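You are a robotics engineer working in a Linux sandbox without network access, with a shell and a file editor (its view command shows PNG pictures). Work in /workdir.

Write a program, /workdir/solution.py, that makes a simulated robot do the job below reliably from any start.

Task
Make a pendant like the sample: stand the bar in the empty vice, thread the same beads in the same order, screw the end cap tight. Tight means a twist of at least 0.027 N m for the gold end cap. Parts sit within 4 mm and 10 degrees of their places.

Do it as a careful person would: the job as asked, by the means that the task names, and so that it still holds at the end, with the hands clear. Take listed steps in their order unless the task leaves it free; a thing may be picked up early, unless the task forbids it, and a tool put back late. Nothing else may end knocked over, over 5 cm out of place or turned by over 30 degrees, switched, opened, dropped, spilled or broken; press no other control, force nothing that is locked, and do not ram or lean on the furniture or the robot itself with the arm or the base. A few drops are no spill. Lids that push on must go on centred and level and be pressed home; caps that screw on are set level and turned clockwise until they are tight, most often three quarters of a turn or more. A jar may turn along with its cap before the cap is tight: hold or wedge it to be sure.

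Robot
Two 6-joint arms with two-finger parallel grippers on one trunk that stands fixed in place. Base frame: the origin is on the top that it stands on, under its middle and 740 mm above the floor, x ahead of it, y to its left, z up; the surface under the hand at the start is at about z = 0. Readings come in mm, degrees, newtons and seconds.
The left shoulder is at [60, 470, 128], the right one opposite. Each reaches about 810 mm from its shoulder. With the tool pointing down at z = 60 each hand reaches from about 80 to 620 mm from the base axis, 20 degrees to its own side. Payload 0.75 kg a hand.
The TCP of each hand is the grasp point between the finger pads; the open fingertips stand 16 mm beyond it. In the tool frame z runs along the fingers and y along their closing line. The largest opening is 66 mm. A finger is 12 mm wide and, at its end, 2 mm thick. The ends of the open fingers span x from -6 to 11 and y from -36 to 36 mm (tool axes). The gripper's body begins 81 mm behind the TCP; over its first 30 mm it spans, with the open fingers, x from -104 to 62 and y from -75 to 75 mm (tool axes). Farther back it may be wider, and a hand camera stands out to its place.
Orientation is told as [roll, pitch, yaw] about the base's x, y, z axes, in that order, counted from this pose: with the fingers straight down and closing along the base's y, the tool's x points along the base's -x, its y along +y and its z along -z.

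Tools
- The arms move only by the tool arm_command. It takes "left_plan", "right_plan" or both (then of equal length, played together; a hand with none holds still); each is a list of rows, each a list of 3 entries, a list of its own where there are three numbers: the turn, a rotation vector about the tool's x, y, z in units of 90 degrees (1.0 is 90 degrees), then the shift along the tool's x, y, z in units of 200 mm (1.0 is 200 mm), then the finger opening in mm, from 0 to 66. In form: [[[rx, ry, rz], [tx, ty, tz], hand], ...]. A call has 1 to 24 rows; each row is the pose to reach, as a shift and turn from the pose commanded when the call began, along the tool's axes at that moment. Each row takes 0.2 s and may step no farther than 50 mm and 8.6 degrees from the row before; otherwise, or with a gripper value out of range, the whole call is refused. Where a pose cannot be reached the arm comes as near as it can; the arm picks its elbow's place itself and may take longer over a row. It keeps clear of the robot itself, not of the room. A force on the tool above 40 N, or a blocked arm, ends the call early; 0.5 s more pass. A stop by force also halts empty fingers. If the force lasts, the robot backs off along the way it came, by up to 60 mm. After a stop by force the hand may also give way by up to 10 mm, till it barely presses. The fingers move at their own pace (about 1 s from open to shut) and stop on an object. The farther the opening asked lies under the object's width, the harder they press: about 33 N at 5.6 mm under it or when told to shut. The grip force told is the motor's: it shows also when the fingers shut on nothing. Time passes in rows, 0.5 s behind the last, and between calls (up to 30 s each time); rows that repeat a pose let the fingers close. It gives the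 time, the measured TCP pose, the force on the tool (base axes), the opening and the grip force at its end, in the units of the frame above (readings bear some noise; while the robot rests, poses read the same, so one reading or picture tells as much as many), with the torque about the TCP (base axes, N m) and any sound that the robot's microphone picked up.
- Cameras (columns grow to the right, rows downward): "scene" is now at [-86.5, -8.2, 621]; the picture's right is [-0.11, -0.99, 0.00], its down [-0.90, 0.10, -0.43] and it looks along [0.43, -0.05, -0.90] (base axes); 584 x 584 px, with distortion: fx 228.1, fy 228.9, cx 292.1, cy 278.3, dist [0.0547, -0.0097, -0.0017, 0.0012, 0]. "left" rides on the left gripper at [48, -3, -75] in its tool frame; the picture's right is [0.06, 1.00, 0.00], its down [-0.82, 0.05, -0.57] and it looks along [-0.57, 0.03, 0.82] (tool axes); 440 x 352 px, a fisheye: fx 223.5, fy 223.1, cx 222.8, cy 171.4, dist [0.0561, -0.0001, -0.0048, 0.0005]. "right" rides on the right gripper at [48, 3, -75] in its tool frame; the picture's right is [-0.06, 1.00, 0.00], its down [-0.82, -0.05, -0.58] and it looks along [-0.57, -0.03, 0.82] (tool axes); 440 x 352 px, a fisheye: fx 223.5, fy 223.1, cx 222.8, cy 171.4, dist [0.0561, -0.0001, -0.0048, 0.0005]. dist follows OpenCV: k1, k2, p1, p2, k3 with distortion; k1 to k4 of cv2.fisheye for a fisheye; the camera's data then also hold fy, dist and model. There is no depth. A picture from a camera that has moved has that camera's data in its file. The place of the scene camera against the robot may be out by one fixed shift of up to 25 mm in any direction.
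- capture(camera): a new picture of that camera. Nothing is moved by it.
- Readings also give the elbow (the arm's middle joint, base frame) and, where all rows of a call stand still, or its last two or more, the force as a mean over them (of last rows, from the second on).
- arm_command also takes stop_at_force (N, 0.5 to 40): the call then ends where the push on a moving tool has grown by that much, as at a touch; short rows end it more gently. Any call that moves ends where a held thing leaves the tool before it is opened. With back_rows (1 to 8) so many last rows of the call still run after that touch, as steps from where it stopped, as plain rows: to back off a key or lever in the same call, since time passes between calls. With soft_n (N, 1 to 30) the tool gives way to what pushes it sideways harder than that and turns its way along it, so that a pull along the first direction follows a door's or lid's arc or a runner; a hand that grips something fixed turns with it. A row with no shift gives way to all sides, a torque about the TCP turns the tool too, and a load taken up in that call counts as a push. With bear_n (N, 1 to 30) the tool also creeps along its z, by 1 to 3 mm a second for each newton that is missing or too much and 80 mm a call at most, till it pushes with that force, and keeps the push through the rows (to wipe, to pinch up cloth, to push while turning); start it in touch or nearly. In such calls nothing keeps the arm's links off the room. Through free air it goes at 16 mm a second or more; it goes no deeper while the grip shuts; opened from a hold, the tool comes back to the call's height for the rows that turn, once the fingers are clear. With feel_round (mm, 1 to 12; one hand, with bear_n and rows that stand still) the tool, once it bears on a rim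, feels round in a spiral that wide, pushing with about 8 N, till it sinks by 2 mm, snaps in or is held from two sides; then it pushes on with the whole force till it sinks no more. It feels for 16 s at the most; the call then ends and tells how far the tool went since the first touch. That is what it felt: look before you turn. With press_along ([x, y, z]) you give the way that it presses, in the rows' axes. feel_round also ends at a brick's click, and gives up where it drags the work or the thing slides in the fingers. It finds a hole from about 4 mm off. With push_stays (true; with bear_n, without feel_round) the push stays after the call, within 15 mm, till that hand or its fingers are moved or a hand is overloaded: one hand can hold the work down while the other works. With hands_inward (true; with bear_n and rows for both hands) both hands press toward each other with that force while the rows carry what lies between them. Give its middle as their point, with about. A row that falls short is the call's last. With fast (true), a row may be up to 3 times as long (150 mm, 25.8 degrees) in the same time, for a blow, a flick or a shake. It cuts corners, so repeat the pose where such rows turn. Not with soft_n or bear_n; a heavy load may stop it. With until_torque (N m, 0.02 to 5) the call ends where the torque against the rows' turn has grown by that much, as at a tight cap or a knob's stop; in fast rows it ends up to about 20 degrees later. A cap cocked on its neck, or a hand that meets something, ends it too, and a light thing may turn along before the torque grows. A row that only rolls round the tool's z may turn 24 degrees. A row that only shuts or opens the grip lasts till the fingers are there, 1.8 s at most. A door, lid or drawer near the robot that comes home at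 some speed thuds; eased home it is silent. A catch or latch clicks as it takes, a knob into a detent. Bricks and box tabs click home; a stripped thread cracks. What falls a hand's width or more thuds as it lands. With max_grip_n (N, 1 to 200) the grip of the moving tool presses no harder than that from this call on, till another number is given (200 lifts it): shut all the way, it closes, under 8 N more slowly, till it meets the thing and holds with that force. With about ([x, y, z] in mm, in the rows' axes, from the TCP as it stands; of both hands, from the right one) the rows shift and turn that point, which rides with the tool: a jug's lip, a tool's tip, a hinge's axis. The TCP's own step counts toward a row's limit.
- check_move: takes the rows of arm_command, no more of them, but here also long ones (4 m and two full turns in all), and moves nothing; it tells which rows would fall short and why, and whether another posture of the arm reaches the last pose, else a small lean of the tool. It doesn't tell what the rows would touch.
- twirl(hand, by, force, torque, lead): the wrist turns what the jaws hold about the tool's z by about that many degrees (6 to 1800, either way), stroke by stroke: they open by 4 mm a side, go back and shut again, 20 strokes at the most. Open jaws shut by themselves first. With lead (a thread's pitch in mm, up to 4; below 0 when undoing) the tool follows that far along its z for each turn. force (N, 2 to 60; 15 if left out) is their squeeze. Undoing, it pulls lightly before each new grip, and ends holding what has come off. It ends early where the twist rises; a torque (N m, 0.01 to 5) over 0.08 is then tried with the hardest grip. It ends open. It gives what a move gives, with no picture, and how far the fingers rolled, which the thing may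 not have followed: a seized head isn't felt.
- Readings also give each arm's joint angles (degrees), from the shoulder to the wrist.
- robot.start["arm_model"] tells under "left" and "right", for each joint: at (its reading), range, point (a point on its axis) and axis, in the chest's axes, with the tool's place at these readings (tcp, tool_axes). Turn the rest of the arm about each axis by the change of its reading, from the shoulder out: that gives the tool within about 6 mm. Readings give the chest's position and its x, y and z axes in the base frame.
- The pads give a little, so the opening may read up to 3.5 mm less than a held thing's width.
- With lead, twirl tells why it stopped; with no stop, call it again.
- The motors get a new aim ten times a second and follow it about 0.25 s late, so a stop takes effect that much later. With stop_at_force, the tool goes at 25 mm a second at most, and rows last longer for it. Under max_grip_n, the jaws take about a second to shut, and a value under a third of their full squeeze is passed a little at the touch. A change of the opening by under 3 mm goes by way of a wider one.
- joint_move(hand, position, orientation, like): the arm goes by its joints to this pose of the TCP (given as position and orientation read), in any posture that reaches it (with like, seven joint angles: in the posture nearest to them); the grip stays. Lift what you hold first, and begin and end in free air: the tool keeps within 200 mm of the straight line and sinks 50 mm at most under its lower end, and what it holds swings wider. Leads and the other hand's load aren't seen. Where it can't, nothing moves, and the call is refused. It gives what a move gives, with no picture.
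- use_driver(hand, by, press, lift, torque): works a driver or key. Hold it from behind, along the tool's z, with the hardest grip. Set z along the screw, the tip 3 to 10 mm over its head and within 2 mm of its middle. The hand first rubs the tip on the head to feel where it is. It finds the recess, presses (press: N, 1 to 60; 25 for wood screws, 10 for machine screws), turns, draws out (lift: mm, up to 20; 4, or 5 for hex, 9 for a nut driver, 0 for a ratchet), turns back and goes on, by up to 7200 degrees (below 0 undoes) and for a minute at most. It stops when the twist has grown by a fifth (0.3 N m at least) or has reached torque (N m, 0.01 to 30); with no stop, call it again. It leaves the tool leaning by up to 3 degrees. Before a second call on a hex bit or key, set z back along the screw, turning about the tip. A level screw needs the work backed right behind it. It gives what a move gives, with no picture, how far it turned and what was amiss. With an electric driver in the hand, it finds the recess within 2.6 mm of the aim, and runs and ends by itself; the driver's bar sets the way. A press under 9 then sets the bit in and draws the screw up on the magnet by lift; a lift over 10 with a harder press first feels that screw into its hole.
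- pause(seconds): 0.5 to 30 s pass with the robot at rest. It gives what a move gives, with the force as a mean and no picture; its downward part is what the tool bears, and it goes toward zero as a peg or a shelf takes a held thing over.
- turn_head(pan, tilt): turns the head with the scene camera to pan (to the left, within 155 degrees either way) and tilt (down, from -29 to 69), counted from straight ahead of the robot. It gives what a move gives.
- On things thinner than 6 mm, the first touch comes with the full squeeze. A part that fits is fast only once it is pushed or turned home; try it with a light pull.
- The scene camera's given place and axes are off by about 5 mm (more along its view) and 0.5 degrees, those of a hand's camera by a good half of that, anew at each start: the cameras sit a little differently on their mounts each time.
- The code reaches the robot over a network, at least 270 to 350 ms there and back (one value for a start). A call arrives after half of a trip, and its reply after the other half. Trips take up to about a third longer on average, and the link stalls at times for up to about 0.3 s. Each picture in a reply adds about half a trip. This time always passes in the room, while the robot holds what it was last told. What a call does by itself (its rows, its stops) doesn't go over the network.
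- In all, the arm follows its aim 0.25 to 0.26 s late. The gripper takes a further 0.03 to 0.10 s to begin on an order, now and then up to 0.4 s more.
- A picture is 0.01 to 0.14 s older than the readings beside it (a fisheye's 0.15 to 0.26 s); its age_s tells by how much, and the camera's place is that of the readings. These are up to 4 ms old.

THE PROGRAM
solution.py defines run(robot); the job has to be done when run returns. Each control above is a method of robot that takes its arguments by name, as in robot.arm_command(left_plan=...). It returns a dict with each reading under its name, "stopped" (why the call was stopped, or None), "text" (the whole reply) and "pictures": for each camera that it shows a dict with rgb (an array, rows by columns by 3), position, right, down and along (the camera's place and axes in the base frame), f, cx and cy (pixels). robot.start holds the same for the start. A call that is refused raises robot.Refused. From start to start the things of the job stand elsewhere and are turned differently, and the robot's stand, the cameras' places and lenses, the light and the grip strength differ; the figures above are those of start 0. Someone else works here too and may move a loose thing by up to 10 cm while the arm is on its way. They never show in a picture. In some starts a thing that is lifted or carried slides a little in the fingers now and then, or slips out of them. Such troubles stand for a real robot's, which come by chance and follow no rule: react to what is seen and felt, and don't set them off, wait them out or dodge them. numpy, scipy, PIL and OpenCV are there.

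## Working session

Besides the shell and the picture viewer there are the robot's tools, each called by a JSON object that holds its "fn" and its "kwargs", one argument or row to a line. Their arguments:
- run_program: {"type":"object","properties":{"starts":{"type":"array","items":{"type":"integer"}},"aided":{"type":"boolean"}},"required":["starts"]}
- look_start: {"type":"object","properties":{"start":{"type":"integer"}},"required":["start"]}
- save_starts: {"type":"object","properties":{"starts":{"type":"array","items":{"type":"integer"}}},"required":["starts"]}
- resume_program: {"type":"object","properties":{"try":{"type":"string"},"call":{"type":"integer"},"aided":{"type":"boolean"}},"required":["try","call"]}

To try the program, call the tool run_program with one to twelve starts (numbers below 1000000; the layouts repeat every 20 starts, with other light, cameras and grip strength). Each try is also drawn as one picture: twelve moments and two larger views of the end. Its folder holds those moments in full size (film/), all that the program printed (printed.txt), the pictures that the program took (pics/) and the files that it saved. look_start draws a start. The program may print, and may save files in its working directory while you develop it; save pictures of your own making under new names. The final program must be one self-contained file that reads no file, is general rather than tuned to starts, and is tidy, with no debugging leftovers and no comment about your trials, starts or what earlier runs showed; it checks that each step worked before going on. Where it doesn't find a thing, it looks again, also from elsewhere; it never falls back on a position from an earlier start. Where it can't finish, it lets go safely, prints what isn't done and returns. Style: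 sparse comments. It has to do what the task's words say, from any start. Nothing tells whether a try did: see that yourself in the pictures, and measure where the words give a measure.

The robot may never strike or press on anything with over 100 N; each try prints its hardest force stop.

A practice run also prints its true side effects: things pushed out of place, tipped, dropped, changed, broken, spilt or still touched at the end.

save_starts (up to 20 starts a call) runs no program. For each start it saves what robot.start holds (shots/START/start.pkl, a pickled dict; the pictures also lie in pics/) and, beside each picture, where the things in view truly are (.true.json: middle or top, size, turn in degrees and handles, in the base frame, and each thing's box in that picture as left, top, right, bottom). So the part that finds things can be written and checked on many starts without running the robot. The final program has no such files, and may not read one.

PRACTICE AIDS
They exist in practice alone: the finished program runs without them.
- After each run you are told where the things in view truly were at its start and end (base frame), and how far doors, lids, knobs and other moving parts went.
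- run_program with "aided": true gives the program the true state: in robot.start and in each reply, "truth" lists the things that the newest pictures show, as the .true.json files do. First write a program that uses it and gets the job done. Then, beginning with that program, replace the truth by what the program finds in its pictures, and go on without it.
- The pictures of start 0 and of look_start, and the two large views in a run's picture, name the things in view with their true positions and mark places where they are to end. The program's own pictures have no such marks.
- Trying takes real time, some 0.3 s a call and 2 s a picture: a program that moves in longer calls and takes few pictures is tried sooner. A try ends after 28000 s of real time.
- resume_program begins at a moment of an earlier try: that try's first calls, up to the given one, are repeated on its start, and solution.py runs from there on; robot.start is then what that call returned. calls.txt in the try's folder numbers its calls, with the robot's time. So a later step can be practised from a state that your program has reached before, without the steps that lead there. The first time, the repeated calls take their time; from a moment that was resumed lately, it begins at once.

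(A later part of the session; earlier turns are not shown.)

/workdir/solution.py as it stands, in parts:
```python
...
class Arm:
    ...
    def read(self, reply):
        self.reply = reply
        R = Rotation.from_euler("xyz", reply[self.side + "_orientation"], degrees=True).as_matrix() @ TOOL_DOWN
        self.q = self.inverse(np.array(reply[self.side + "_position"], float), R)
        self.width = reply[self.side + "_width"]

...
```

```bash
cd /workdir && cat src/c_see.py src/d_survey.py
```

```text
# ---------------------------------------------------------------- seeing

BOARD_SIZE = np.array([380.0, 160.0])
BOARD_Z = 12.0
BOARD_RIM = 2.8
AREA = np.array([[-60.0, -480.0], [600.0, 480.0]])
# Radius and height of each kind of small part.
DRUM, SPACER, CAP = (7.0, 11.0), (5.5, 8.0), (6.0, 13.0)
# Hue and least saturation of each colour; what is paler is silver.
HUES = {"orange": (19, 0.33), "gold": (42, 0.32), "green": (117, 0.15), "teal": (182, 0.17), "blue": (232, 0.2),
        "purple": (265, 0.17), "pink": (335, 0.1)}
# Hue and saturation on a bead's side, where light from the table falls.
SIDE_HUES = {"orange": (21, 0.78), "gold": (40, 0.78), "green": (102, 0.4), "teal": (164, 0.42), "blue": (242, 0.35),
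             "purple": (297, 0.33), "pink": (357, 0.27), "silver": (45, 0.05)}
FINGER_SOLIDS = [[(8.6, 0, 16), (8.6, 2, 16), (-1.1, 0, 16), (-1.1, 2, 16), (18.4, 27, -35), (18.4, 5, -35),
                  (-20, 27, -35), (-20, 5, -35)],
                 [(18.4, 27, -35), (18.4, 5, -35), (-20, 27, -35), (-20, 5, -35), (32, 28, -58), (32, 5, -58),
                  (-31, 28, -62), (-31, 6, -62)]]


def shape_of(kind):
    return {"silver": SPACER, "gold": CAP}.get(kind, DRUM)


def to_lab(rgb):
    return cv2.cvtColor(np.ascontiguousarray(rgb, np.float32) / 255, cv2.COLOR_RGB2LAB)


def free_pixels(view):
    """The part of a picture that neither the fingers nor the lens's rim cover."""
    if not hasattr(view, "free"):
        h, w = view.rgb.shape[:2]
        view.free = np.ones((h, w), np.uint8)
        if view.fisheye:
            p, R = view.tool
            t = np.linspace(0, 1, 7)[:, None, None, None]
            for side in (-1, 1):
                for solid in FINGER_SOLIDS:
                    corners = (np.array(solid, float) + [0, view.width / 2, 0]) * [1, side, 1]
                    dense = (corners[:, None] * t + corners[None] * (1 - t)).reshape(-1, 3)
                    hull = cv2.convexHull(view.project(p + dense @ R.T).round().astype(np.int32))
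                    cv2.fillConvexPoly(view.free, hull, 0)
            v, u = np.indices((h, w))
            view.free[(np.hypot(u - view.middle[0], v - view.middle[1]) > 245) | (v > h - 40)] = 0
        view.free = view.free.astype(np.float32)
    return view.free


class Plan:
    """A picture redrawn from straight above, on a level plane."""

    def __init__(self, view, z, low=AREA[0], high=AREA[1], cell=1.0):
        self.low, self.cell, self.z = np.array(low, float), cell, z
        x, y = np.meshgrid(np.arange(low[0], high[0], cell), np.arange(low[1], high[1], cell), indexing="ij")
        self.points = np.stack([x, y, np.full_like(x, z)], -1).astype(np.float32)
        uv = view.project(self.points).astype(np.float32)
        self.rgb = cv2.remap(view.rgb, uv, None, cv2.INTER_LINEAR, borderMode=cv2.BORDER_REPLICATE)
        ray = unit(self.points - view.pos.astype(np.float32))
        self.slant = np.degrees(np.arccos(np.clip(-ray[..., 2], -1, 1)))
        self.valid = (cv2.remap(free_pixels(view), uv, None, cv2.INTER_LINEAR) > 0.99) & (ray @ view.R[:, 2] > 0.2)

    def place(self, row, col):
        return np.r_[self.low + self.cell * np.array([row, col]), self.z]


def peaks(score, least, spacing):
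    top = ndimage.maximum_filter(score, spacing)
    rows, cols = np.nonzero((score == top) & (score > least))
    order = np.argsort(-score[rows, cols])
    return list(zip(rows[order], cols[order]))


def colour_name(rgb):
    hue, saturation, _ = cv2.cvtColor(np.float32(rgb / (np.max(rgb) + 1e-6))[None, None], cv2.COLOR_RGB2HSV)[0, 0]
    name = min(HUES, key=lambda n: abs(wrap(HUES[n][0] - hue)))
    return name if saturation > HUES[name][1] else "silver"


def side_colours(rgb):
    """For each of some colours, the number of the nearest entry in SIDE_HUES."""
    hue, saturation, _ = cv2.cvtColor(np.float32(rgb / 255)[None], cv2.COLOR_RGB2HSV)[0].T
    known = np.array([s * np.exp(1j * np.radians(h)) for h, s in SIDE_HUES.values()])
    return np.abs((saturation * np.exp(1j * np.radians(hue)))[:, None] - known).argmin(1)


def small_things(view, around=None, span=150.0):
    """Bead-sized spots that differ from all that lies around them: (pixel, colour, contrast)."""
    middle = view.pos[:2] if around is None else np.asarray(around)[:2]
    span = 1.2 * view.pos[2] if around is None else span
    low, high = np.maximum(middle - span, AREA[0]), np.minimum(middle + span, AREA[1])
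    if (high - low).min() < 40:
        return []
    plan = Plan(view, BOARD_Z, low, high)
    lab = to_lab(plan.rgb)
    light = lab[..., 0]
    detail = np.sqrt(cv2.GaussianBlur((light - cv2.GaussianBlur(light, (0, 0), 2.5)) ** 2, (0, 0), 2.5))
    feature = np.dstack([cv2.GaussianBlur(lab, (0, 0), 2.5) * np.float32([0.7, 1, 1]), 4 * detail])
    h, w = light.shape
    padded = cv2.copyMakeBorder(feature, 20, 20, 20, 20, cv2.BORDER_REPLICATE)
    score = np.full((h, w), np.inf, np.float32)
    for angle in np.radians(np.arange(0, 360, 15)):
        i, j = 20 + int(round(15 * np.cos(angle))), 20 + int(round(15 * np.sin(angle)))
        score = np.minimum(score, ((padded[i:i + h, j:j + w] - feature) ** 2).sum(2))
    clear = cv2.erode(plan.valid.astype(np.uint8), np.ones((19, 19), np.uint8)) > 0
    score = cv2.GaussianBlur(np.sqrt(score), (0, 0), 2) * (clear & (plan.slant < 52))
    found = []
    for row, col in peaks(score, 6.0, 17):
        if not clear[max(row - 1, 0):row + 2, max(col - 1, 0):col + 2].all():
            continue
        patch = plan.rgb[max(row - 4, 0):row + 5, max(col - 4, 0):col + 5].reshape(-1, 3)
        found.append((view.project(plan.place(row, col)), np.median(patch, axis=0), float(score[row, col])))
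    return found


def part_outline(view, foot, kind, axis=UP):
    """Silhouette of a bead or cap standing on `foot`: pixels and outward normals."""
    radius, height = shape_of(kind)
    rings = {"silver": [(0, 1), (1, 1)], "gold": [(0, 0.97), (0.6, 1), (0.8, 0.87), (0.93, 0.55), (1, 0.1)]}.get(
        kind, [(0, 0.84), (0.2, 0.95), (0.5, 1), (0.8, 0.95), (1, 0.84)])
    a = unit(np.cross(axis, [0.6, 0.7, 0.4]))
    t = np.radians(np.arange(0, 360, 10))[:, None]
    circle = a * np.cos(t) + np.cross(axis, a) * np.sin(t)
    uv = view.project(np.concatenate([foot + axis * h * height + circle * r * radius for h, r in rings]))
    t = np.radians(np.arange(0, 360, 9))
    normal = np.c_[np.cos(t), np.sin(t)]
    support = uv @ normal.T
    weight = np.exp((support - support.max(0)) * 12)
    return (weight.T @ uv) / weight.sum(0)[:, None], normal


def centre_part(view, guess, kind):
    """Pixel of a standing part's middle, from its silhouette, and how well the silhouette fits."""
    height = shape_of(kind)[1]
    uv, normal = part_outline(view, guess - UP * height / 2, kind)
    middle = view.project(guess)
    image = cv2.GaussianBlur(to_lab(view.rgb), (0, 0), 0.6) * np.float32([0.6, 1, 1])
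    reach = 2.0 + 2.0 * view.px_per_mm(guess)

    def outline(x):
        moved = middle + (uv - middle) * (1 + x[2] / 100) + x[:2]
        return moved, normal, view.inside(moved, 2) & (sample(free_pixels(view), moved + 2 * normal) > 0.5)

    x, share = fit_outline(image, outline, [0, 0, 0], (reach, 0.6 * reach, 2.0), np.array([8, 8, 1.5]), faint=1.5)
    return middle + x[:2], share * outline(x)[2].mean()


def slopes(view, uv):
    """Products of the picture's gradients (xx, xy, yy) at some pixels; zero on the fingers."""
    if not hasattr(view, "slopes"):
        lab = cv2.GaussianBlur(to_lab(view.rgb), (0, 0), 0.5)
        gx, gy = cv2.Scharr(lab, -1, 1, 0) / 64, cv2.Scharr(lab, -1, 0, 1) / 64
        hidden = cv2.erode(free_pixels(view), np.ones((3, 3)), borderValue=0)[..., None]
        view.slopes = np.dstack([(gx * gx).sum(2), (gx * gy).sum(2), (gy * gy).sum(2)]) * hidden
    return np.moveaxis(sample(view.slopes, uv), -1, 0)


def edge_score(view, uv, normal):
    """How clearly the picture has an edge across each normal, whatever its sign."""
    xx, xy, yy = slopes(view, uv)
    across = np.maximum(xx * normal[..., 0] ** 2 + 2 * xy * normal[..., 0] * normal[..., 1] + yy * normal[..., 1] ** 2, 0)
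    return np.log((1 + across) / (1 + 2 * np.maximum(xx + yy - across, 0) + 0.02 * across))


def rim_score(view, uv, outward):
    """How much busier the picture is on an outline than just outside it; this suits glittering metal."""
    on, outside = (np.sqrt(slopes(view, at)[::2].sum(0)) for at in (uv, uv + 2.2 * outward))
    return np.log((1 + on) / (1 + outside))


def grid(reach, step, heights=(0.0,)):
    x, y = (np.arange(-round(r / step), round(r / step) + 1) * step for r in np.broadcast_to(reach, 2))
    return np.stack(np.meshgrid(x, y, heights, indexing="ij"), -1).reshape(-1, 3)


def climb(score, start, reach, step, heights=(0.0,)):
    """The point near `start` at which score(points) is highest, and that score."""
    for points in (grid(reach, step, heights), grid(step, step / 4)):
        scores = score(start + points)
        start = start + points[scores.argmax()]
    return start, float(scores.max())


def top_colour(views, part):
    """The name of the colour that most of a part's visible face has."""
    radius, height = shape_of(part.kind)
    colours = []
    for view in views:
        uv, _ = part_outline(view, part.middle - part.axis * height / 2, part.kind, part.axis)
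        uv = uv.mean(0) + (uv - uv.mean(0)) * np.array([0.3, 0.5, 0.7])[:, None, None]
        seen = sample(free_pixels(view), uv) > 0.9
        colours += list(sample(view.rgb.astype(np.float32), uv)[seen] / view.arm.white)
    return colour_name(np.median(colours, axis=0)) if colours else None


def part_score(view, kind, middles, axis=UP):
    """How well the silhouette of a part fits at each of some places close together."""
    middle = middles.mean(0)
    uv, normal = part_outline(view, middle - axis * shape_of(kind)[1] / 2, kind, axis)
    scale = norm(middle - view.pos) / norm(middles - view.pos)
    moved = view.project(middles)[:, None] + (uv - view.project(middle)) * scale[:, None, None]
    return edge_score(view, moved, normal).mean(1)


# ---------------------------------------------------------------- survey

# For the right hand: place, yaw and lean. The left hand takes their mirror images.
SURVEY = [((360, -80, 210), 150, -20), ((300, -110, 185), 75, 0), ((240, -130, 210), 120, -20),
          ((200, -120, 210), 0, -20), ((240, -160, 210), -60, -20), ((120, -290, 210), 0, -20),
          ((210, -250, 185), 60, 0)]
PARK = ((260, -400, 270), 20, 0)
OFFSET_SPREAD = np.array([1.0, 1.5, 1.5, 2.5, 2.5, 2.5])
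FLEX_SPREAD = np.array([0.01, 0.7, 0.7, 0.7, 0.7, 0.01])


def mirrored(arm, place, yaw, lean):
    sign = -1 if arm.side == "left" else 1
    return np.array(place, float) * [1, sign, 1], tool_axes(sign * yaw, lean)


def calibrate(arms, landmarks, noise, board=None):
    """Fit the joints' errors so that all views agree on the landmarks and on the board's edges.

    A landmark is (point, spread of its height, [(view, pixel), ...]). Returns the fitted points.
    """
    rims = board.sights if board else []
    views = list({id(seen[0]): seen[0] for seen in rims + sum((seen for _, _, seen in landmarks), [])}.values())
    sights = [[(k, uv) for k, (_, _, seen) in enumerate(landmarks) for v, uv in seen if v is view] for view in views]
    sights = [(view, [k for k, _ in s], np.array([uv for _, uv in s])) for view, s in zip(views, sights) if s]
    start = np.array([point for point, _, _ in landmarks], float)
    spread = np.array([s for _, s, _ in landmarks])
    n = 15 * len(arms)
    placed = np.r_[board.middle[:2], board.yaw] if board else np.zeros(3)

    def apply(x):
        for arm, y in zip(arms, x[:n].reshape(-1, 15)):
            arm.offsets, arm.flex = y[:6] * OFFSET_SPREAD, y[6:12] * FLEX_SPREAD
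            arm.cam_R = arm.told_mount[1] @ from_rotvec(0.3 * y[12:])
        for view in views:
            view.arm.place_view(view)
        if board:
            board.middle, board.yaw = at_height(placed + x[n:n + 3], BOARD_Z), placed[2] + x[n + 2]
        return start + x[n + 4:].reshape(-1, 3)

    def misfit(x):
        points = apply(x)
        pixels = np.concatenate([view.project(points[k]) - uv for view, k, uv in sights]) / noise
        pixels /= (1 + (pixels ** 2).sum(1, keepdims=True) / 6) ** 0.45
        edges = np.concatenate([[]] + [((view.project(board.place(local)) - uv) * normal).sum(1) + x[n + 3]
                                       for view, local, uv, normal in rims]) / (2 * noise)
        edges /= (1 + edges ** 2 / 2) ** 0.45
        return np.r_[pixels.ravel(), edges, x[:n], x[n + 6::3] / spread, x[n:] / 100]

    x = np.concatenate([np.r_[a.offsets / OFFSET_SPREAD, a.flex / FLEX_SPREAD,
                              to_rotvec(a.told_mount[1].T @ a.cam_R) / 0.3] for a in arms] + [np.zeros(4 + start.size)])
    return apply(least_squares(misfit, x, max_nfev=15, ftol=1e-3).x)


def coloured_landmarks(views):
    """For each colour, the spots of all views that lie near one another."""
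    landmarks = []
    for kind in HUES:
        spots = [(view, view.hit(uv, BOARD_Z), score) for view in views for uv, rgb, score in view.spots
                 if colour_name(rgb / view.arm.white) == kind and score > 13]
        groups = []
        for _, seed, _ in spots:
            near = {}
            for view, point, _ in sorted(spots, key=lambda s: -norm(s[1] - seed)):
                if norm(point - seed) < 45:
                    near[id(view)] = view, point
            groups.append(list(near.values()))
        best = max(groups, key=len, default=[])
        if len(best) >= 3:
            landmarks.append((np.median([p for _, p in best], axis=0), 6.0, [(v, v.project(p)) for v, p in best]))
    return landmarks


def mosaic(views, z=BOARD_Z, cell=2.0):
    """Median over the views, from above, of log brightness, yellowness and redness against the table's."""
    layers = []
    for view in views:
        plan = Plan(view, z, cell=cell)
        r, g, b = np.moveaxis(np.log(plan.rgb.astype(np.float32) + 8), -1, 0)
        layer = np.dstack([(r + g + b) / 3, r - b, r - g])
        valid = plan.valid & (plan.slant < 55)
        wood = valid & (layer[..., 1] >= np.percentile(layer[valid, 1], 50))
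        layer -= np.median(layer[wood], axis=0)
        layer[~valid] = np.inf
        layers.append(layer)
    layers = np.sort(layers, axis=0)
    count = np.isfinite(layers).sum(0)
    picks = [np.take_along_axis(layers, np.maximum(k, 0)[None], 0)[0] for k in ((count - 1) // 2, count // 2)]
    plan.seen = count[..., 0]
    return np.where(count > 0, (picks[0] + picks[1]) / 2, 0).astype(np.float32), plan


def shape_kernel(plan, yaw, inside, outside, reach):
    """Mean over inside(x, y) less the mean over outside(x, y), for a shape turned by yaw."""
    t = np.arange(-int(reach / plan.cell), int(reach / plan.cell) + 1) * plan.cell
    x, y = np.moveaxis(np.stack(np.meshgrid(t, t, indexing="ij"), -1) @ rot_z(yaw)[:2, :2], -1, 0)
    a, b = inside(x, y), outside(x, y)
    return (a / a.sum() - b / b.sum()).astype(np.float32)


def best_match(image, plan, inside, outside, reach, yaws=(0,), allowed=1.0):
    best = (-np.inf,)
    for yaw in yaws:
        score = cv2.filter2D(image, -1, shape_kernel(plan, yaw, inside, outside, reach)) * allowed
        row, col = np.unravel_index(score.argmax(), score.shape)
        if score[row, col] > best[0]:
            best = float(score[row, col]), plan.place(row, col), float(yaw)
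    return best


def box(length, width, least=-np.inf, most=0.0):
    return lambda x, y: (lambda d: (d > least) & (d <= most))(np.maximum(abs(x) - length / 2, abs(y) - width / 2))


def ring(inner, outer):
    return lambda x, y: (np.hypot(x, y) >= inner) & (np.hypot(x, y) <= outer)


def clear_of_robot(points, margin=0.0):
    x, y = points[..., 0], points[..., 1]
    return (np.hypot(x, y) > 55 + margin) & (np.hypot(x - 60, abs(y) - 470) > 85 + margin) & (np.hypot(x, y) < 600)


def find_board(picture, plan):
    pale = np.clip(-picture[..., 1], 0, 0.5) * (picture[..., 0] > -0.5) * clear_of_robot(plan.points)
    shapes = box(*BOARD_SIZE, -24), box(*BOARD_SIZE, 0, 16), 235
    yaw = best_match(pale, plan, *shapes, np.arange(0, 180, 5))[2]
    return best_match(pale, plan, *shapes, yaw + np.arange(-3, 3.1, 0.5))


def find_sample(picture, plan):
    """The dark red foot of the sample's vice."""
    red = np.clip(picture[..., 2], 0, 0.3) * (picture[..., 0] < -0.3)
    return best_match(red, plan, ring(20, 29), ring(34, 42), 44, allowed=clear_of_robot(plan.points, 25))[1]


def find_vice(picture, plan, sample_place):
    """The dark grey foot of the other vice."""
    dark = np.clip(-picture[..., 0] - 0.35, 0, 0.6)
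    allowed = clear_of_robot(plan.points, 25) & (norm((plan.points - sample_place)[..., :2]) > 45)
    return best_match(dark, plan, ring(21, 29), ring(33, 39), 40, allowed=allowed)[1]


def find_holder(picture, plan, board, avoid):
    allowed = (board.beyond(plan.points) < -18) & np.all([norm(plan.points - p) > 40 for p in avoid], axis=0)
    wooden = np.clip(picture[..., 1] + 0.35, 0, 0.5)
    return best_match(wooden, plan, box(32, 20), box(32, 20, 5, 11), 32, np.arange(0, 180, 15), allowed)


class Board:
    def __init__(self, middle, yaw):
        self.middle, self.yaw, self.sights = middle, yaw, []

    def place(self, local):
        return self.middle + local @ rot_z(self.yaw).T

    def beyond(self, points):
        """How far points lie outside the board's edge; negative on the board."""
        return (np.abs((points - self.middle) @ rot_z(self.yaw))[..., :2] - BOARD_SIZE / 2).max(-1)

    def outward(self, point):
        """The way off the board that is shortest from the point."""
        local = ((point - self.middle) @ rot_z(self.yaw))[:2]
        over = np.abs(local) - BOARD_SIZE / 2
        return unit(rot_z(self.yaw)[:, :2] @ (np.sign(local) * np.maximum(over, 1e-3 * (over == over.max()))))

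    def level(self, point):
        return BOARD_Z * float(self.beyond(point) < 0)

    def sight(self, views, reach):
        corners = np.array([[1, 1, 0], [-1, 1, 0], [-1, -1, 0], [1, -1, 0]]) * np.r_[BOARD_SIZE / 2 - BOARD_RIM, 0]
        local, tangents = along_edges(list(zip(corners, np.roll(corners, -1, axis=0))), 9)
        self.sights = []
        for view in views:
            uv, normal = outline_of(view, self.place(local), tangents @ rot_z(self.yaw).T)
            blue = cv2.GaussianBlur(view.rgb[..., 2].astype(np.float32), (0, 0), 0.6)
            offset, strength = find_edges(-to_lab(view.rgb)[..., 2] + 0.1 * blue, uv, normal, reach, sign=1)
            use = (strength > 3) & view.inside(uv, 6) & (norm(self.place(local) - view.pos) < 1.8 * view.pos[2])
            use &= np.all([sample(free_pixels(view), uv + k * normal) > 0.9 for k in (-6, 6)], axis=0)
            if use.any():
                self.sights.append((view, local[use], (uv + normal * offset[:, None])[use], normal[use]))

    def white(self, views):
        """The colour cast of a camera, from the board's top."""
        x, y = np.meshgrid(np.linspace(-170, 170, 18), np.linspace(-65, 65, 8))
        points = self.place(np.c_[x.ravel(), y.ravel(), np.zeros(x.size)])
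        colours = []
        for view in views:
            uv = view.project(points)
            seen = view.inside(uv, 4) & (sample(free_pixels(view), uv) > 0.9)
            colours += list(sample(view.rgb.astype(np.float32), uv)[seen])
        colours = np.array([c for c in colours if 60 < c.min() and c.max() < 250] + [np.ones(3)])
        return np.median(colours / colours.mean(1, keepdims=True), axis=0)


class Part:
    """A bead or the cap. Its axis is UP while it stands."""

    def __init__(self, kind, middle, strength=0.0, seen=()):
        self.kind, self.middle, self.strength, self.seen = kind, middle, strength, seen
        self.axis = UP


class Site:
    """All that is known of the table."""

    def __init__(self, arms):
        self.arms = arms
        self.views = []
        self.bar_in_vice = False

    def look_round(self, poses):
        for arm, other in (self.arms, self.arms[::-1]):
            other.move(*mirrored(other, *PARK), step=40)
            for pose in poses:
                arm.move(*mirrored(arm, *pose), step=40, hold=2)
                self.views.append(arm.look())

    def survey(self):
        for arm in self.arms:
            arm.find_own_fingers([view for view in self.views if view.arm is arm][::2])
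        for view in self.views:
            view.spots = small_things(view.arm.place_view(view))
        landmarks = coloured_landmarks(self.views)
        if len(landmarks) < 3:
            raise Trouble("too few beads are in sight")
        for noise in (6.0, 1.0):
            points = calibrate(self.arms, landmarks, noise)
            landmarks = [(at_height(p, BOARD_Z), spread, seen) for p, (_, spread, seen) in zip(points, landmarks)]
        self.board = Board(*find_board(*mosaic(self.views))[1:])
        for arm in self.arms:
            arm.white = self.board.white([view for view in self.views if view.arm is arm])
        for reach in (5.0, 2.5):
            self.find_things()
            self.board.sight(self.views, reach)
            landmarks = []
            for part in self.parts:
                fits = [(view, *centre_part(view, view.hit(uv, part.middle[2]), part.kind)) for view, uv in part.seen]
                seen = [(view, uv) for view, uv, share in fits if share > 0.6]
                if part.strength > 70 and len(seen) > 1:
                    landmarks.append((part.middle, 0.5, seen))
            calibrate(self.arms, landmarks, 0.4, self.board)
        self.find_things()
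        self.parts = [part for part in self.parts if part.strength > 40]
        self.vice = place_vice(self.views, self.board, self.vice[:3])[0]
        self.holder = fit_edges(nearest_views(self.views, self.holder[:3], 5), holder_edges, self.holder,
                                np.array([5, 5, 0.1, 15]), (6, 3, 1.5), blueness)[0]
        cap = at_height(self.sample, BOARD_Z + VICE_TOP - SEAT + BAR)
        views = nearest_views(self.views, cap, 5)
        cap = climb(lambda middles: np.mean([part_score(view, "gold", middles) for view in views], 0), cap, 10, 0.7)[0]
        self.sample = at_height(cap, BOARD_Z + VICE_TOP)

    def find_things(self):
        picture, plan = mosaic(self.views)
        self.sample = find_sample(picture, plan)
        vice = find_vice(picture, plan, self.sample)
        _, holder, yaw = find_holder(picture, plan, self.board, [vice, self.sample])
        self.vice, self.holder = np.r_[vice, 0, 0, 0], np.r_[holder[:2], HOLDER_TOP, yaw]
        self.parts = self.gather_spots(self.views)

    def may_hold_part(self, point):
        local = np.abs((point - self.holder[:3]) @ rot_z(self.holder[3]))
        return (norm(point[:2] - self.vice[:2]) > 33 and norm((point - self.sample)[:2]) > 35
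                and (local[0] > 22 or local[1] > 16) and clear_of_robot(point, 3))

    def gather_spots(self, views, least=2):
        """Small parts on which the views agree, the surest first."""
        spots = []
        for view in views:
            for uv, rgb, score in view.spots:
                for level in (0.0, BOARD_Z):
                    point = view.hit(uv, level + 5.5)
                    if self.board.beyond(point) * (1 if level else -1) < 4 and self.may_hold_part(point):
                        spots.append((point, view, uv, rgb / view.arm.white / (rgb.mean() + 1), score))
        parts = []
        while spots:
            points = np.array([s[0] for s in spots])
            apart = norm(points[:, None, :2] - points[:, :2]) + abs(points[:, None, 2] - points[:, 2])
            votes = np.maximum(1 - (apart / 6) ** 4, 0) @ np.clip([s[4] - 5 for s in spots], 0, 20) * 1.25
            group = [s for s, d in zip(spots, apart[votes.argmax()]) if d < 5]
            if len(group) < least:
                break
            weights = [view.px_per_mm(point) ** 4 for point, view, *_ in group]
            kind = colour_name(np.average([s[3] for s in group], axis=0, weights=weights))
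            middle = np.median([s[0] for s in group], axis=0)
            middle[2] += shape_of(kind)[1] / 2 - 5.5
            parts.append(Part(kind, middle, float(votes.max()), [(s[1], s[2]) for s in group]))
            spots = [s for s in spots if norm((s[0] - middle)[:2]) > 11 and not any(s[2] is g[2] for g in group)]
        return parts
```

```bash
cd /workdir && cat src/e_vice.py src/f_plan.py; cat dev/exp.py; cat tmp/main.py; cat dev/mk.sh dev/ed.py
```

```text
# ---------------------------------------------------------------- the vice and the bar

VICE_RADIUS, VICE_FOOT, VICE_TOP = 30.0, 6.0, 24.0
VICE_BLOCK, SLOT = np.array([36.0, 28.0]), np.array([17.0, 4.0])
HOLDER, HOLDER_TOP = np.array([36.3, 24.3]), 26.0
# The bar from its foot up: half the tab's width, the depth in a slot, the collar's top, the rod's tip.
TAB, SEAT, COLLAR, BAR = 8.0, 12.0, 18.0, 85.0
ROD_RADIUS, CHAMFER = 1.5, 0.7


def brightness(view):
    return (view.rgb.astype(np.float32).mean(2) / 255) ** 1.5


def blueness(view):
    return (view.rgb[..., 2].astype(np.float32) / 255) ** 1.5


def fit_edges(views, model, x0, spread, reaches, image=brightness):
    """Fit parameters so that the edges of model(x, view) lie on steps in brightness.

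    The model gives points, tangents, the sign of each step (0: either) and a weight (0: hidden).
    Reaches are in mm. Returns the parameters and the share of the points that met an edge.
    """
    x0 = np.array(x0, float)
    x, share = x0.copy(), 0.0
    pictures = [cv2.GaussianBlur(image(view), (0, 0), 0.5) for view in views]
    for reach in reaches:
        sights, visible = [], 0
        for view, picture in zip(views, pictures):
            points, tangents, signs, weight = model(x, view)
            uv, normal = outline_of(view, points, tangents)
            pixels = max(1.5, reach * view.px_per_mm(points[0]))
            weight = weight * view.inside(uv, 3) * np.all(
                [sample(free_pixels(view), uv + k * normal) > 0.9 for k in (-2, 2)], axis=0)
            offset, strength = find_edges(picture, uv, normal, pixels, signs)
            use = (weight > 0) & (strength > 0.03)
            visible += (weight > 0).sum()
            sights.append((view, use, (uv + normal * offset[:, None])[use], normal[use], weight[use]))
        weights = np.concatenate([s[-1] for s in sights])
        if len(weights) < len(x) + 6:
            return x, 0.0

        def gaps(y):
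            return np.concatenate([((view.project(model(y, view)[0][use]) - target) * normal).sum(1)
                                   for view, use, target, normal, _ in sights])

        def misfit(y):
            d = gaps(y) / max(0.3, reach / 6)
            return np.r_[weights * d / (1 + d * d / 2) ** 0.45, 2 * (y - x0) / spread]

        x = least_squares(misfit, x, x_scale=np.minimum(spread, 1.0), max_nfev=10, ftol=1e-3).x
        share = (np.abs(gaps(x)) < 0.7).sum() / visible
    return x, share


def rectangle(size, z, counts):
    """Points and anticlockwise tangents on a level rectangle."""
    corners = np.array([[1, 1, 0], [-1, 1, 0], [-1, -1, 0], [1, -1, 0]]) * np.r_[size / 2, 0] + UP * z
    sides = [along_edges([(corners[k], corners[(k + 1) % 4])], counts[k % 2]) for k in range(4)]
    return [np.concatenate(part) for part in zip(*sides)]


def vice_axes(x):
    return from_rotvec([x[4], x[5], 0]) @ rot_z(x[3])


def vice_edges(x, view):
    """x: the slot's middle on the block's top, its heading, and the vice's tilt about x and y."""
    R = vice_axes(x)
    eye = R.T @ (view.pos - x[:3]) + UP * VICE_TOP
    t = np.radians(np.arange(0, 360, 9))
    out = np.c_[np.cos(t), np.sin(t), 0 * t]
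    far = out @ eye < VICE_RADIUS
    rim = out * VICE_RADIUS + UP * VICE_FOOT * far[:, None]
    past = rim + (eye - rim) * ((np.linspace(VICE_FOOT, VICE_TOP, 5)[:, None] - rim[:, 2]) / (eye - rim)[:, 2])[..., None]
    hidden = (np.abs(past[..., :2]) < VICE_BLOCK / 2 + 1.5).all(-1).any(0)
    top, slot = rectangle(VICE_BLOCK, VICE_TOP, (8, 7)), rectangle(SLOT, VICE_TOP, (7, 2))
    points, tangents = np.r_[rim, top[0], slot[0]], np.r_[np.cross(UP, out), top[1], slot[1]]
    signs = np.r_[np.full(len(rim), -1), np.zeros(len(top[0])), np.full(len(slot[0]), -1)]
    weight = np.r_[0.6 * ~hidden, np.ones(len(top[0]) + len(slot[0]))]
    return x[:3] + (points - UP * VICE_TOP) @ R.T, tangents @ R.T, signs, weight


def holder_edges(x, view):
    """x: the middle of the holder's top and its heading."""
    R = rot_z(x[3])
    eye = R.T @ (view.pos - x[:3])
    points, tangents = rectangle(HOLDER, 0.0, (9, 6))
    near = (np.cross(tangents, UP) * (eye - points)).sum(1) > 0
    points = points - UP * near[:, None] * (HOLDER_TOP - BOARD_Z)
    return x[:3] + points @ R.T, tangents @ R.T, np.full(len(points), -1), np.ones(len(points))


def nearest_views(views, point, count):
    """The views that show the point largest and unhidden."""
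    def size(view):
        uv = view.project(point + 20 * np.array([[1, 0, 0], [-1, 0, 0], [0, 1, 0], [0, -1, 0]]))
        return view.px_per_mm(point) * (view.inside(uv, 4) * sample(free_pixels(view), uv)).mean() ** 2
    return sorted(views, key=size, reverse=True)[:count]


def place_vice(views, board, middle):
    """Fit a vice near `middle`: flat on the board, flat on the table, or propped on the board's edge."""
    views = nearest_views(views, middle, 4)
    out = board.outward(middle)
    guesses = [(board.level(middle), 0.0)]
    if -6 < board.beyond(middle) < VICE_RADIUS + 4:
        slope = np.degrees(np.arctan2(BOARD_Z, VICE_RADIUS + max(board.beyond(middle), 0)))
        guesses.append((VICE_RADIUS * np.sin(np.radians(slope)), slope))
    fits = []
    for level, slope in guesses:
        tilt = slope * np.cross(UP, out)
        top = at_height(middle, level) + from_rotvec(tilt) @ UP * VICE_TOP
        spread = np.array([4, 4, 1, 20, 0.05, 0.05]) + (slope > 0) * np.array([0, 0, 1, 0, 3, 3])
        fits += [fit_edges(views, vice_edges, np.r_[top, yaw, tilt[:2]], spread, (7, 4, 2)) for yaw in range(0, 180, 30)]
    return max(fits, key=lambda fit: fit[1])


def rod_score(view, foot, tips, free):
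    """How well the outline of the rod's free, chamfered end fits, for each place of its tip."""
    axis, sight = unit(tips - foot)[:, None], unit(tips - view.pos)[:, None]
    side = unit(np.cross(axis, sight))
    turn = np.radians(np.arange(10, 171, 20))[:, None]
    normal = np.cos(turn) * side + np.sin(turn) * np.cross(sight, side)
    rise = (normal * axis).sum(-1, keepdims=True)
    out = unit(normal - rise * axis)
    end = np.where(rise < 0.707, ROD_RADIUS * out - CHAMFER * axis, (ROD_RADIUS - CHAMFER) * out)
    down = np.linspace(1.2, min(free, 24), 10)[:, None] * axis
    points = tips[:, None] + np.concatenate([ROD_RADIUS * side - down, -ROD_RADIUS * side - down, end], axis=1)
    tangents = np.concatenate([down, -down, np.cross(sight, normal)], axis=1)
    uv, outward = outline_of(view, points, tangents)
    return (rim_score(view, uv, outward) + 0.2 * edge_score(view, uv, outward)).mean(1)


def tab_edges(eye):
    """Points and tangents on the edges of the bar's tab that can be seen from `eye`, in the bar's frame."""
    size, middle = np.array([TAB - 0.3, ROD_RADIUS, TAB - 0.3]), UP * TAB
    facing = lambda k, sign: sign * (eye - middle)[k] > size[k]
    edges = []
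    for k, i, j in ((0, 1, 2), (1, 2, 0), (2, 0, 1)):
        for a, b in ((1, 1), (1, -1), (-1, 1), (-1, -1)):
            if facing(i, a) or facing(j, b):
                point = middle + size * (a * np.eye(3)[i] + b * np.eye(3)[j])
                edges.append((point - size * np.eye(3)[k], point + size * np.eye(3)[k]))
    return along_edges(edges, 4)


def bar_score(view, feet, axes):
    """How well the tab and the rod's end fit, for each place of the bar's foot with its axes."""
    points, tangents = tab_edges(axes.mean(0).T @ (view.pos - feet.mean(0)))
    turned = axes.swapaxes(1, 2)
    tab = edge_score(view, *outline_of(view, feet[:, None] + points @ turned, tangents @ turned)).mean(1)
    return tab + rod_score(view, feet, feet + axes[..., 2] * BAR, 12)


def stack_colours(views, foot, axis=UP):
    """For each mm up a pendant from its collar, the share of the views that see each colour there."""
    heights = np.arange(0.5, BAR - COLLAR + 12)
    votes = np.zeros((len(heights), len(SIDE_HUES)))
    for view in views:
        towards = view.pos - (foot + 35 * axis)
        front = unit(towards - axis * (towards @ axis))
        weight = (view.px_per_mm(foot + 35 * axis) * (unit(towards) @ front)) ** 4
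        for turn in (-20, 0, 20):
            uv = view.project(foot + heights[:, None] * axis + 6.3 * from_rotvec(turn * axis) @ front)
            seen = view.inside(uv, 2) & (sample(free_pixels(view), uv) > 0.9)
            votes[np.arange(len(uv)), side_colours(sample(view.rgb.astype(np.float32), uv) / view.arm.white)] += weight * seen
    return dict(zip(SIDE_HUES, votes.T / (votes.sum(1) + 1e-9)))


def read_order(colours):
    """The beads, from the collar up, that best explain the colours below the cap."""
    best = {0: (0.0, [])}
    for top in range(1, int(BAR - COLLAR) - 2):
        options = []
        for kind in colours:
            low = top - int(shape_of(kind)[1])
            if kind != "gold" and low in best:
                options.append((best[low][0] + colours[kind][low:top].sum(), best[low][1] + [kind]))
        if options:
            best[top] = max(options)
    return max((score + colours["gold"][top:top + int(CAP[1])].sum(), order) for top, (score, order) in best.items())


# ---------------------------------------------------------------- room for the hand

SAFE_Z = 140.0
HAND_BOXES = np.array([[[-32, -77, -200], [32, 77, -79]], [[28, -22, -130], [68, 22, -62]],
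                       [[-106, -27, -200], [-30, 27, -79]]], float)
TIP_CORNERS = np.array([[-1.1, 0, TIP_Z], [8.6, 0, TIP_Z]])
YAWS = np.arange(-180, 180, 15)


def pose_with(local, point, R):
    """The tool's pose that brings its point `local` to `point`."""
    return np.asarray(point, float) - R @ local, R


def raised(pose, height):
    return pose[0] + UP * height, pose[1]


def hand_gap(pose, opening, points):
    """Roughly how far the nearest of the points is from the hand, or the hand's body from the table."""
    p, R = pose
    local = (points - p) @ R
    x, back, out = local[:, 0], TIP_Z - local[:, 2], np.abs(local[:, 1]) - opening / 2
    gaps = [np.max([-back, 0.98 * (x - 8.6 - 0.21 * back), 0.92 * (-1.1 - 0.42 * back - x), -out - opening / 2,
                    0.9 * (out - 2 - 0.49 * back), out - 30, back - 100, np.abs(x) - 32], axis=0).min()]
    for low, high in HAND_BOXES:
        gaps.append(np.maximum(low - local, local - high).max(1).min())
        gaps.append(p[2] + np.minimum(low * R[2], high * R[2]).sum() - BOARD_Z)
    return min(gaps)


def column(point, radius, low, high):
    t = np.linspace(0, 2 * np.pi, int(6 + 1.2 * radius), endpoint=False)
    rim = np.c_[np.cos(t), np.sin(t), 0 * t] * radius
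    return np.concatenate([at_height(point, z) + rim for z in np.arange(high, low - 0.1, -10.0)])


TRUNK = np.r_[column(0 * UP, 55, 0, 70), column(0 * UP, 38, 80, 400),
              column((60, 470), 85, 0, 130), column((60, -470), 85, 0, 130)]


def obstacles(site, *left_out):
    """Points on all that stands about; left_out may name "vice", "bar", "holder" and parts."""
    things = [TRUNK, column(site.sample, 40, 20, 40), column(site.sample, 9, 46, 116)]
    if "holder" not in left_out:
        things.append(site.holder[:3] + rectangle(HOLDER + 2, 0.0, (9, 6))[0] @ rot_z(site.holder[3]).T)
    if "vice" not in left_out:
        top = site.vice[2] + 6 * (norm(site.vice[4:]) > 3)
        things += [column(site.vice, VICE_RADIUS, top - 18, top - 18), column(site.vice, 23, top, top)]
    if "bar" not in left_out:
        slot = site.vice if site.bar_in_vice else site.holder
        things.append(column(slot, 9 if site.bar_in_vice else 4, slot[2], slot[2] + BAR - 5))
    for part in site.parts:
        if part not in left_out:
            things.append(column(part.middle, 7, part.middle[2] + 5, part.middle[2] + 6))
    return np.concatenate(things)


def awkwardness(arm, poses, opening, points, room=10.0):
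    """A cost for working in these poses: infinite out of reach, high where the hand comes near things."""
    if not all(arm.can_reach(*pose) for pose in poses):
        return np.inf
    gap = min(hand_gap(pose, opening, points) for pose in poses)
    joints = np.array([arm.inverse(*pose) for pose in poses])
    return (max(0.0, room - gap) ** 2 + 200 * max(0.0, 1 - gap) + np.abs(joints[:, 5]).max() ** 2 / 2000
            + max(0.0, 35 - joints[:, 2].min()) / 2)


def cheapest(options, what):
    """The choice of the (cost, choice) pair that costs least."""
    cost, choice = min(options, key=lambda option: option[0], default=(np.inf, None))
    if cost > 2000:
        raise Trouble("there is no way to " + what)
    return choice


def route(arm, pose, opening, points, hanging):
    """True poses from where the hand is to `pose`: straight if that is short and clear, else over everything."""
    start = arm.pose
    ends = [p + R @ TIPS for p, R in (start, pose)]
    direct = arm.line(*pose, 8)
    if norm((ends[1] - ends[0])[:2]) < 60 and not hanging:
        gaps = [hand_gap(step, opening, points) for step in [start] + direct]
        if min(gaps) > min(6.0, gaps[0] - 1, gaps[-1] - 1):
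            return direct
    above = [raised(end, max(0.0, SAFE_Z + hanging - tips[2])) for end, tips in zip((start, pose), ends)]
    across = arm.line(*above[1], 25, start=above[0])
    gaps = [hand_gap(step, opening, TRUNK) for step in [above[0]] + across]
    if min(gaps) < min(15.0, gaps[0] - 2, gaps[-1] - 2):
        out = [(p + unit(at_height(p, 0)) * max(0.0, 200 - norm(p[:2])), R) for p, R in above]
        across = arm.line(*out[0], 25, start=above[0]) + arm.line(*out[1], 25, start=out[0]) + arm.line(
            *above[1], 25, start=out[1])
    return arm.line(*above[0], 14) + across + arm.line(*pose, 12, start=above[1])


import pickle, sys, traceback, time
np.set_printoptions(precision=2, suppress=True, linewidth=200)
LOG = []; TRUTH = {}; STATE = {}
def conv(c):
    m = STATE.get("m", (1, 0)); z = (c[0] + 1j * c[1]) * m[0] + m[1]
    return np.array([z.real, z.imag, c[2]])
def true(name):
    return [f"{t['name'][:14]} {np.round(conv(t['centre']), 0).astype(int)} y{t['yaw']:.0f} t{t['tilt']}" for t in STATE.get("last", []) if t["name"].startswith(name)]
class Spy:
    def __init__(s, robot): s.robot = robot
    def __getattr__(s, n):
        f = getattr(s.robot, n)
        if not callable(f) or isinstance(f, type): return f
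        def g(**k):
            r = f(**k); STATE["calls"] = STATE.get("calls", 0) + 1; STATE["t"] = r.get("t", STATE.get("t"))
            if n == "capture":
                STATE["last"] = r.get("truth", [])
                if "m" not in STATE:
                    for t in STATE["last"]: TRUTH[(t["name"], tuple(np.round(np.array(t["centre"]) / 30)))] = t
            extra = [l for l in r["text"].split("\n") if ("sound" in l or "heard" in l or "reach" in l or "short" in l)]
            if r.get("stopped") or extra: print("  !!", STATE["calls"], n, r.get("stopped"), extra, where())
            return r
        return g
def where():
    return "/".join(f.name for f in traceback.extract_stack() if hasattr(Job, f.name) and f.name not in ("run", "go", "look_at", "__init__"))
_look = Arm.look
def look(self):
    v = _look(self); LOG.append((where() or "survey", self.side, v.rgb, v.q, v.width, STATE.get("last", []), STATE["calls"])); v.index = len(LOG) - 1
    return v
Arm.look = look
def after(cls, name):
    def deco(hook):
        f = getattr(cls, name)
        def g(self, *a, **k):
            r = f(self, *a, **k); hook(self, r, *a, **k); return r
        g.__name__ = name; setattr(cls, name, g)
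    return deco
@after(Site, "survey")
def _(site, r):
    C = np.array([t["centre"] for t in TRUTH.values() if t["name"].endswith("bead")])
    if len(C):
        P = np.array([p.middle for p in site.parts if p.kind != "gold"][:7]); Q = C[[norm(C - p).argmin() for p in P]]
        a, b = Q[:, 0] + 1j * Q[:, 1], P[:, 0] + 1j * P[:, 1]
        STATE["m"] = np.linalg.lstsq(np.c_[a, np.ones(len(a))], b, rcond=None)[0]
    else: STATE["m"] = (1, 0)
    print("parts", [(p.kind, int(p.strength)) for p in site.parts], "vice", site.vice)
def save(job):
    pickle.dump(dict(log=LOG, notes=STATE.get("notes"), cal=[(a.offsets, a.flex, a.cam_pos, a.cam_R, a.white) for a in job.arms], m=STATE.get("m"), start=job.robot.start,
                     board=(job.site.board.middle, job.site.board.yaw)), open("log.pkl", "wb"))
def note(what, **k): STATE.setdefault("notes", []).append(dict(what=what, pic=len(LOG), **k))
def run(robot):
    job = Job(Spy(robot))
    try: job.run()
    except (Trouble, Slipped): print("FAILED", [f.name for f in traceback.extract_tb(sys.exc_info()[2]) if f.name != "g"], repr(sys.exc_info()[1]))
    finally: save(job)
import builtins
_out = open("out.txt", "w")
def print(*a): builtins.print(*a, file=_out, flush=True); (str(a[0]).startswith(("FAILED", "The ", "Not ", "Done")) and builtins.print(*a))
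@after(Job, "plan_bar")
def _(j, r): print("bar plan", r[0].side, round(wrap(yaw_of(r[1]) - j.site.holder[3])), "lean", round(np.degrees(np.arccos(-r[1][2, 2]))))
@after(Job, "examine")
def _(j, r, arm, part, R): print("examine", len(LOG), arm.side[0], part.kind, part.middle, np.array(j.scores), true(part.kind)); note("examine", kind=part.kind, middle=part.middle.copy())
@after(Job, "find_rod")
def _(j, r, *a):
    STATE["tip"] = r[0]; print("  rod", len(LOG), r[0] - j.site.vice[:3], round(r[1], 2), getattr(j, "debug", ""), true("pendant")[0][-12:] if true("pendant") else ""); note("rod", tip=r[0], vice=j.site.vice.copy(), stack=list(j.stack))
@after(Job, "see_load")
def _(j, r, load, views): print("  load", load.point, round(r, 2)); STATE["load"] = load; note("load", kind=load.kind, point=load.point.copy(), axes=load.axes)
@after(Bar, "see")
def _(bar, r, views): STATE["bar"] = bar; print("  bar seen", len(LOG), bar.point, round(np.degrees(np.arcsin(-bar.axes[0, 2])), 1), true("pendant"))
@after(Arm, "grip")
def _(arm, r, opening):
    if not opening: print("  grip", where(), arm.width, r[arm.side + "_grasp_force"])
@after(Arm, "follow")
def _(arm, r, *a, **k):
    j = STATE["job"]
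    if where().endswith("set_bar") and "bar" in STATE:
        e = rot_z(j.site.vice[3]).T @ (STATE["bar"].where(np.array([TAB, 0, 0])) - j.site.vice[:3])
        if e[2] < 1: print("  bar", e)
@after(Load, "check")
def _(load, r):
    w = where(); j = STATE["job"]
    if w.endswith("enter") and STATE.get("load") is load:
        e = rot_z(yaw_of(load.arm.pose[1])).T @ (load.where(-UP * shape_of(load.kind)[1] / 2) - STATE["tip"])
        if e[2] < 6: print("    peck", e, "from", STATE["hover"])
@after(Arm, "steer")
def _(arm, r, point, local, *a):
    if "tip" in STATE:
        p, R = arm.true_pose(arm.swung(local, point[2])); e = p + R @ local; e[2] = arm.point(local)[2]
        STATE["hover"] = rot_z(yaw_of(arm.pose[1])).T @ (e - STATE["tip"])
@after(Job, "__init__")
def _(j, r, *a): STATE["job"] = j
@after(Bar, "__init__")
def _(bar, r, *a): print("  bar init", bar.point)
@after(Job, "plan_stations")
def _(j, r): print("stations", {a.side: (round(c), round(yaw_of(R))) for a, (c, R) in j.stations.items()})
@after(Job, "seek_parts")
def _(j, r, kind): print("sought", kind, [(p.kind, int(p.strength), p.middle.round().tolist()) for p in j.site.parts])
def peckmap(j, kind):
    load = j.fetch(kind); arm = load.arm; R = j.stations[arm][1]; axes = R @ load.axes; foot = -UP * shape_of(kind)[1] / 2
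    j.see_vice(arm, yaws=[yaw_of(R)]); rng = np.random.default_rng(1); S = rot_z(yaw_of(R))
    for k in range(26):
        tip, sure, views = j.find_rod(arm, R); j.see_load(load, views); local = load.point + load.axes @ foot
        target = tip + S[:, :2] @ rng.uniform(-1.3, 1.3, 2)
        arm.move(*load.pose(target + UP * 14, axes, foot), step=7, hold=0); arm.move(*load.pose(target + UP * 8, axes, foot), step=3)
        arm.steer(target, local, 0.35); trace = [arm.point(local)]
        for z in (3.5, 1, -2, -5):
            arm.swing(local, tip[2] + z); trace.append(arm.point(local))
            if z == 3.5 and k < 6: arm.look()
        print("MAP", arm.side[0], kind, *[S.T @ (t - tip) for t in trace]); note("map", trace=[S.T @ (t - tip) for t in trace], side=arm.side, part=kind, point=load.point.copy())
        arm.swing(local, tip[2] + 10)
        if k % 8 == 7: arm.regain_aim()
    raise Trouble("map done")
_run = run
def run(robot):
    if robot.start["t"] < 1:
        Job.read_sample = lambda j: ["purple"]; Job.thread = peckmap
        return _run(robot)
    D = pickle.load(open("/workdir/runs/022_start12/log.pkl", "rb")); now = robot.start
    class Fake:
        start = D["start"]
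        def __getattr__(s, n): return getattr(robot, n)
    j = Job(Spy(Fake()))
    for a, c in zip(j.arms, D["cal"]): a.offsets, a.flex, a.cam_pos, a.cam_R, a.white = c; a.read(now)
    j.site.board = Board(*D["board"]); j.site.vice = [n for n in D["notes"] if n["what"] == "rod"][-1]["vice"]; STATE["m"] = D["m"]
    arm = j.arms[0]; arm.opening = 28; arm.regain_aim()
    mid = j.rod_foot() + UP * 87; R0 = tool_axes(-75); point = np.array([2., 0, 11])
    def rep(tag, look=True):
        if look: arm.look()
        T = {t["name"][:4]: t for t in STATE["last"] if t["name"].startswith(("pendant", "gold", "bead vice"))}
        print(tag, arm.point(point) - mid, round(yaw_of(arm.pose[1])), arm.width, arm.reply[arm.side + "_wrist_force"], arm.reply[arm.side + "_wrist_torque"][2],
              [(t["centre"][2], t["yaw"], t["tilt"]) for k, t in T.items()], (arm.inverse(*arm.aim) - arm.q)[5].round(2))
    def at(turn, dz=0): return pose_with(point, mid - UP * dz, rot_z(-turn) @ R0)
    try:
        arm.move(*at(100), step=4)
        for stroke in range(9):
            arm.follow([at(t) for t in np.linspace(wrap(yaw_of(R0) - yaw_of(arm.pose[1])), -100, 30)], 24); arm.steer(at_height(mid, arm.point(point)[2]), point); arm.grip(0, max_grip_n=10); rep("shut")
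            for a in range(-100, 100, 40):
                arm.follow([at(t) for t in np.linspace(a, a + 40, 8)[1:]]); rep("roll")
            arm.grip(24)
    finally: save(j)
#!/bin/bash
cd /workdir; cat src/*.py dev/exp.py tmp/main.py > solution.py
def rep(path, old, new):
    s=open(path).read(); assert s.count(old)==1,(path,old,s.count(old)); open(path,'w').write(s.replace(old,new))
def between(path,a,b,new):
    s=open(path).read(); i=s.index(a); j=s.index(b,i) if b else len(s); open(path,'w').write(s[:i]+new+s[j:])
A,B,C,D,E,F,G=['/workdir/src/'+n+'.py' for n in 'a_core b_arm c_see d_survey e_vice f_plan g_job'.split()]
M='/workdir/tmp/main.py'
```

```bash
cd /workdir && sed -i 's/def _(arm, r, opening):/def _(arm, r, opening, **k):/' tmp/main.py tmp/main_hooks.py && bash dev/mk.sh && python -c "import ast;ast.parse(open('solution.py').read())" && cat runs/023_start12/out.txt | tail -5
```

```text
(no output)
```

{"fn": "resume_program", "kwargs": {
  "try": "022_start12",
  "call": 774,
  "aided": true
}}

```text
start 12: the program ran to its end; ended at 1521 s after 167 calls; force stops 0; side effects: none; picture: runs/024_start12/film.png
truly, at the start (base frame, mm): bead vice middle [188.0, -17.0, 24.0], turned 137.0 degrees; pendant bar middle [269.0, 33.0, 57.0], turned 180.0 degrees; silver spacer bead middle [282.0, -305.0, 4.0], turned 19.0 degrees; teal drum bead middle [112.0, -241.0, 6.0], turned -76.0 degrees; purple drum bead middle [248.0, -105.0, 18.0], turned 10.0 degrees; orange drum bead middle [165.0, -125.0, 18.0], turned -170.0 degrees; blue drum bead middle [331.0, 19.0, 6.0], turned 54.0 degrees; silver spacer bead middle [166.0, -272.0, 4.0], turned -124.0 degrees; gold end cap middle [331.0, 217.0, 6.0], turned 95.0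 degrees; sample pendant middle [190.0, 95.0, 64.0], turned 90.0 degrees; pink drum bead middle [229.0, -200.0, 18.0], turned 90.0 degrees; beading board middle [229.0, -40.0, 13.0], turned 90.0 degrees; green drum bead middle [181.0, -156.0, 18.0], turned 90.0 degrees
truly, at the end (base frame, mm): bead vice middle [189.0, -16.0, 24.0], turned 93.0 degrees; silver spacer bead middle [189.0, -17.0, 98.0], turned 29.0 degrees; teal drum bead middle [189.0, -16.0, 55.0], turned -144.0 degrees; purple drum bead middle [189.0, -17.0, 66.0], turned -41.0 degrees; orange drum bead middle [189.0, -17.0, 77.0], turned 87.0 degrees; blue drum bead middle [189.0, -17.0, 88.0], turned -106.0 degrees; silver spacer bead middle [189.0, -16.0, 46.0], turned -160.0 degrees; gold end cap middle [189.0, -16.0, 109.0], turned 21.0 degrees; beading board middle [229.0, -40.0, 13.0], turned 90.0 degrees; sample pendant middle [190.0, 95.0, 64.0], turned 90.0 degrees; green drum bead middle [181.0, -156.0, 18.0], turned 90.0 degrees; pink drum bead middle [229.0, -200.0, 18.0], turned 90.0 degrees
```

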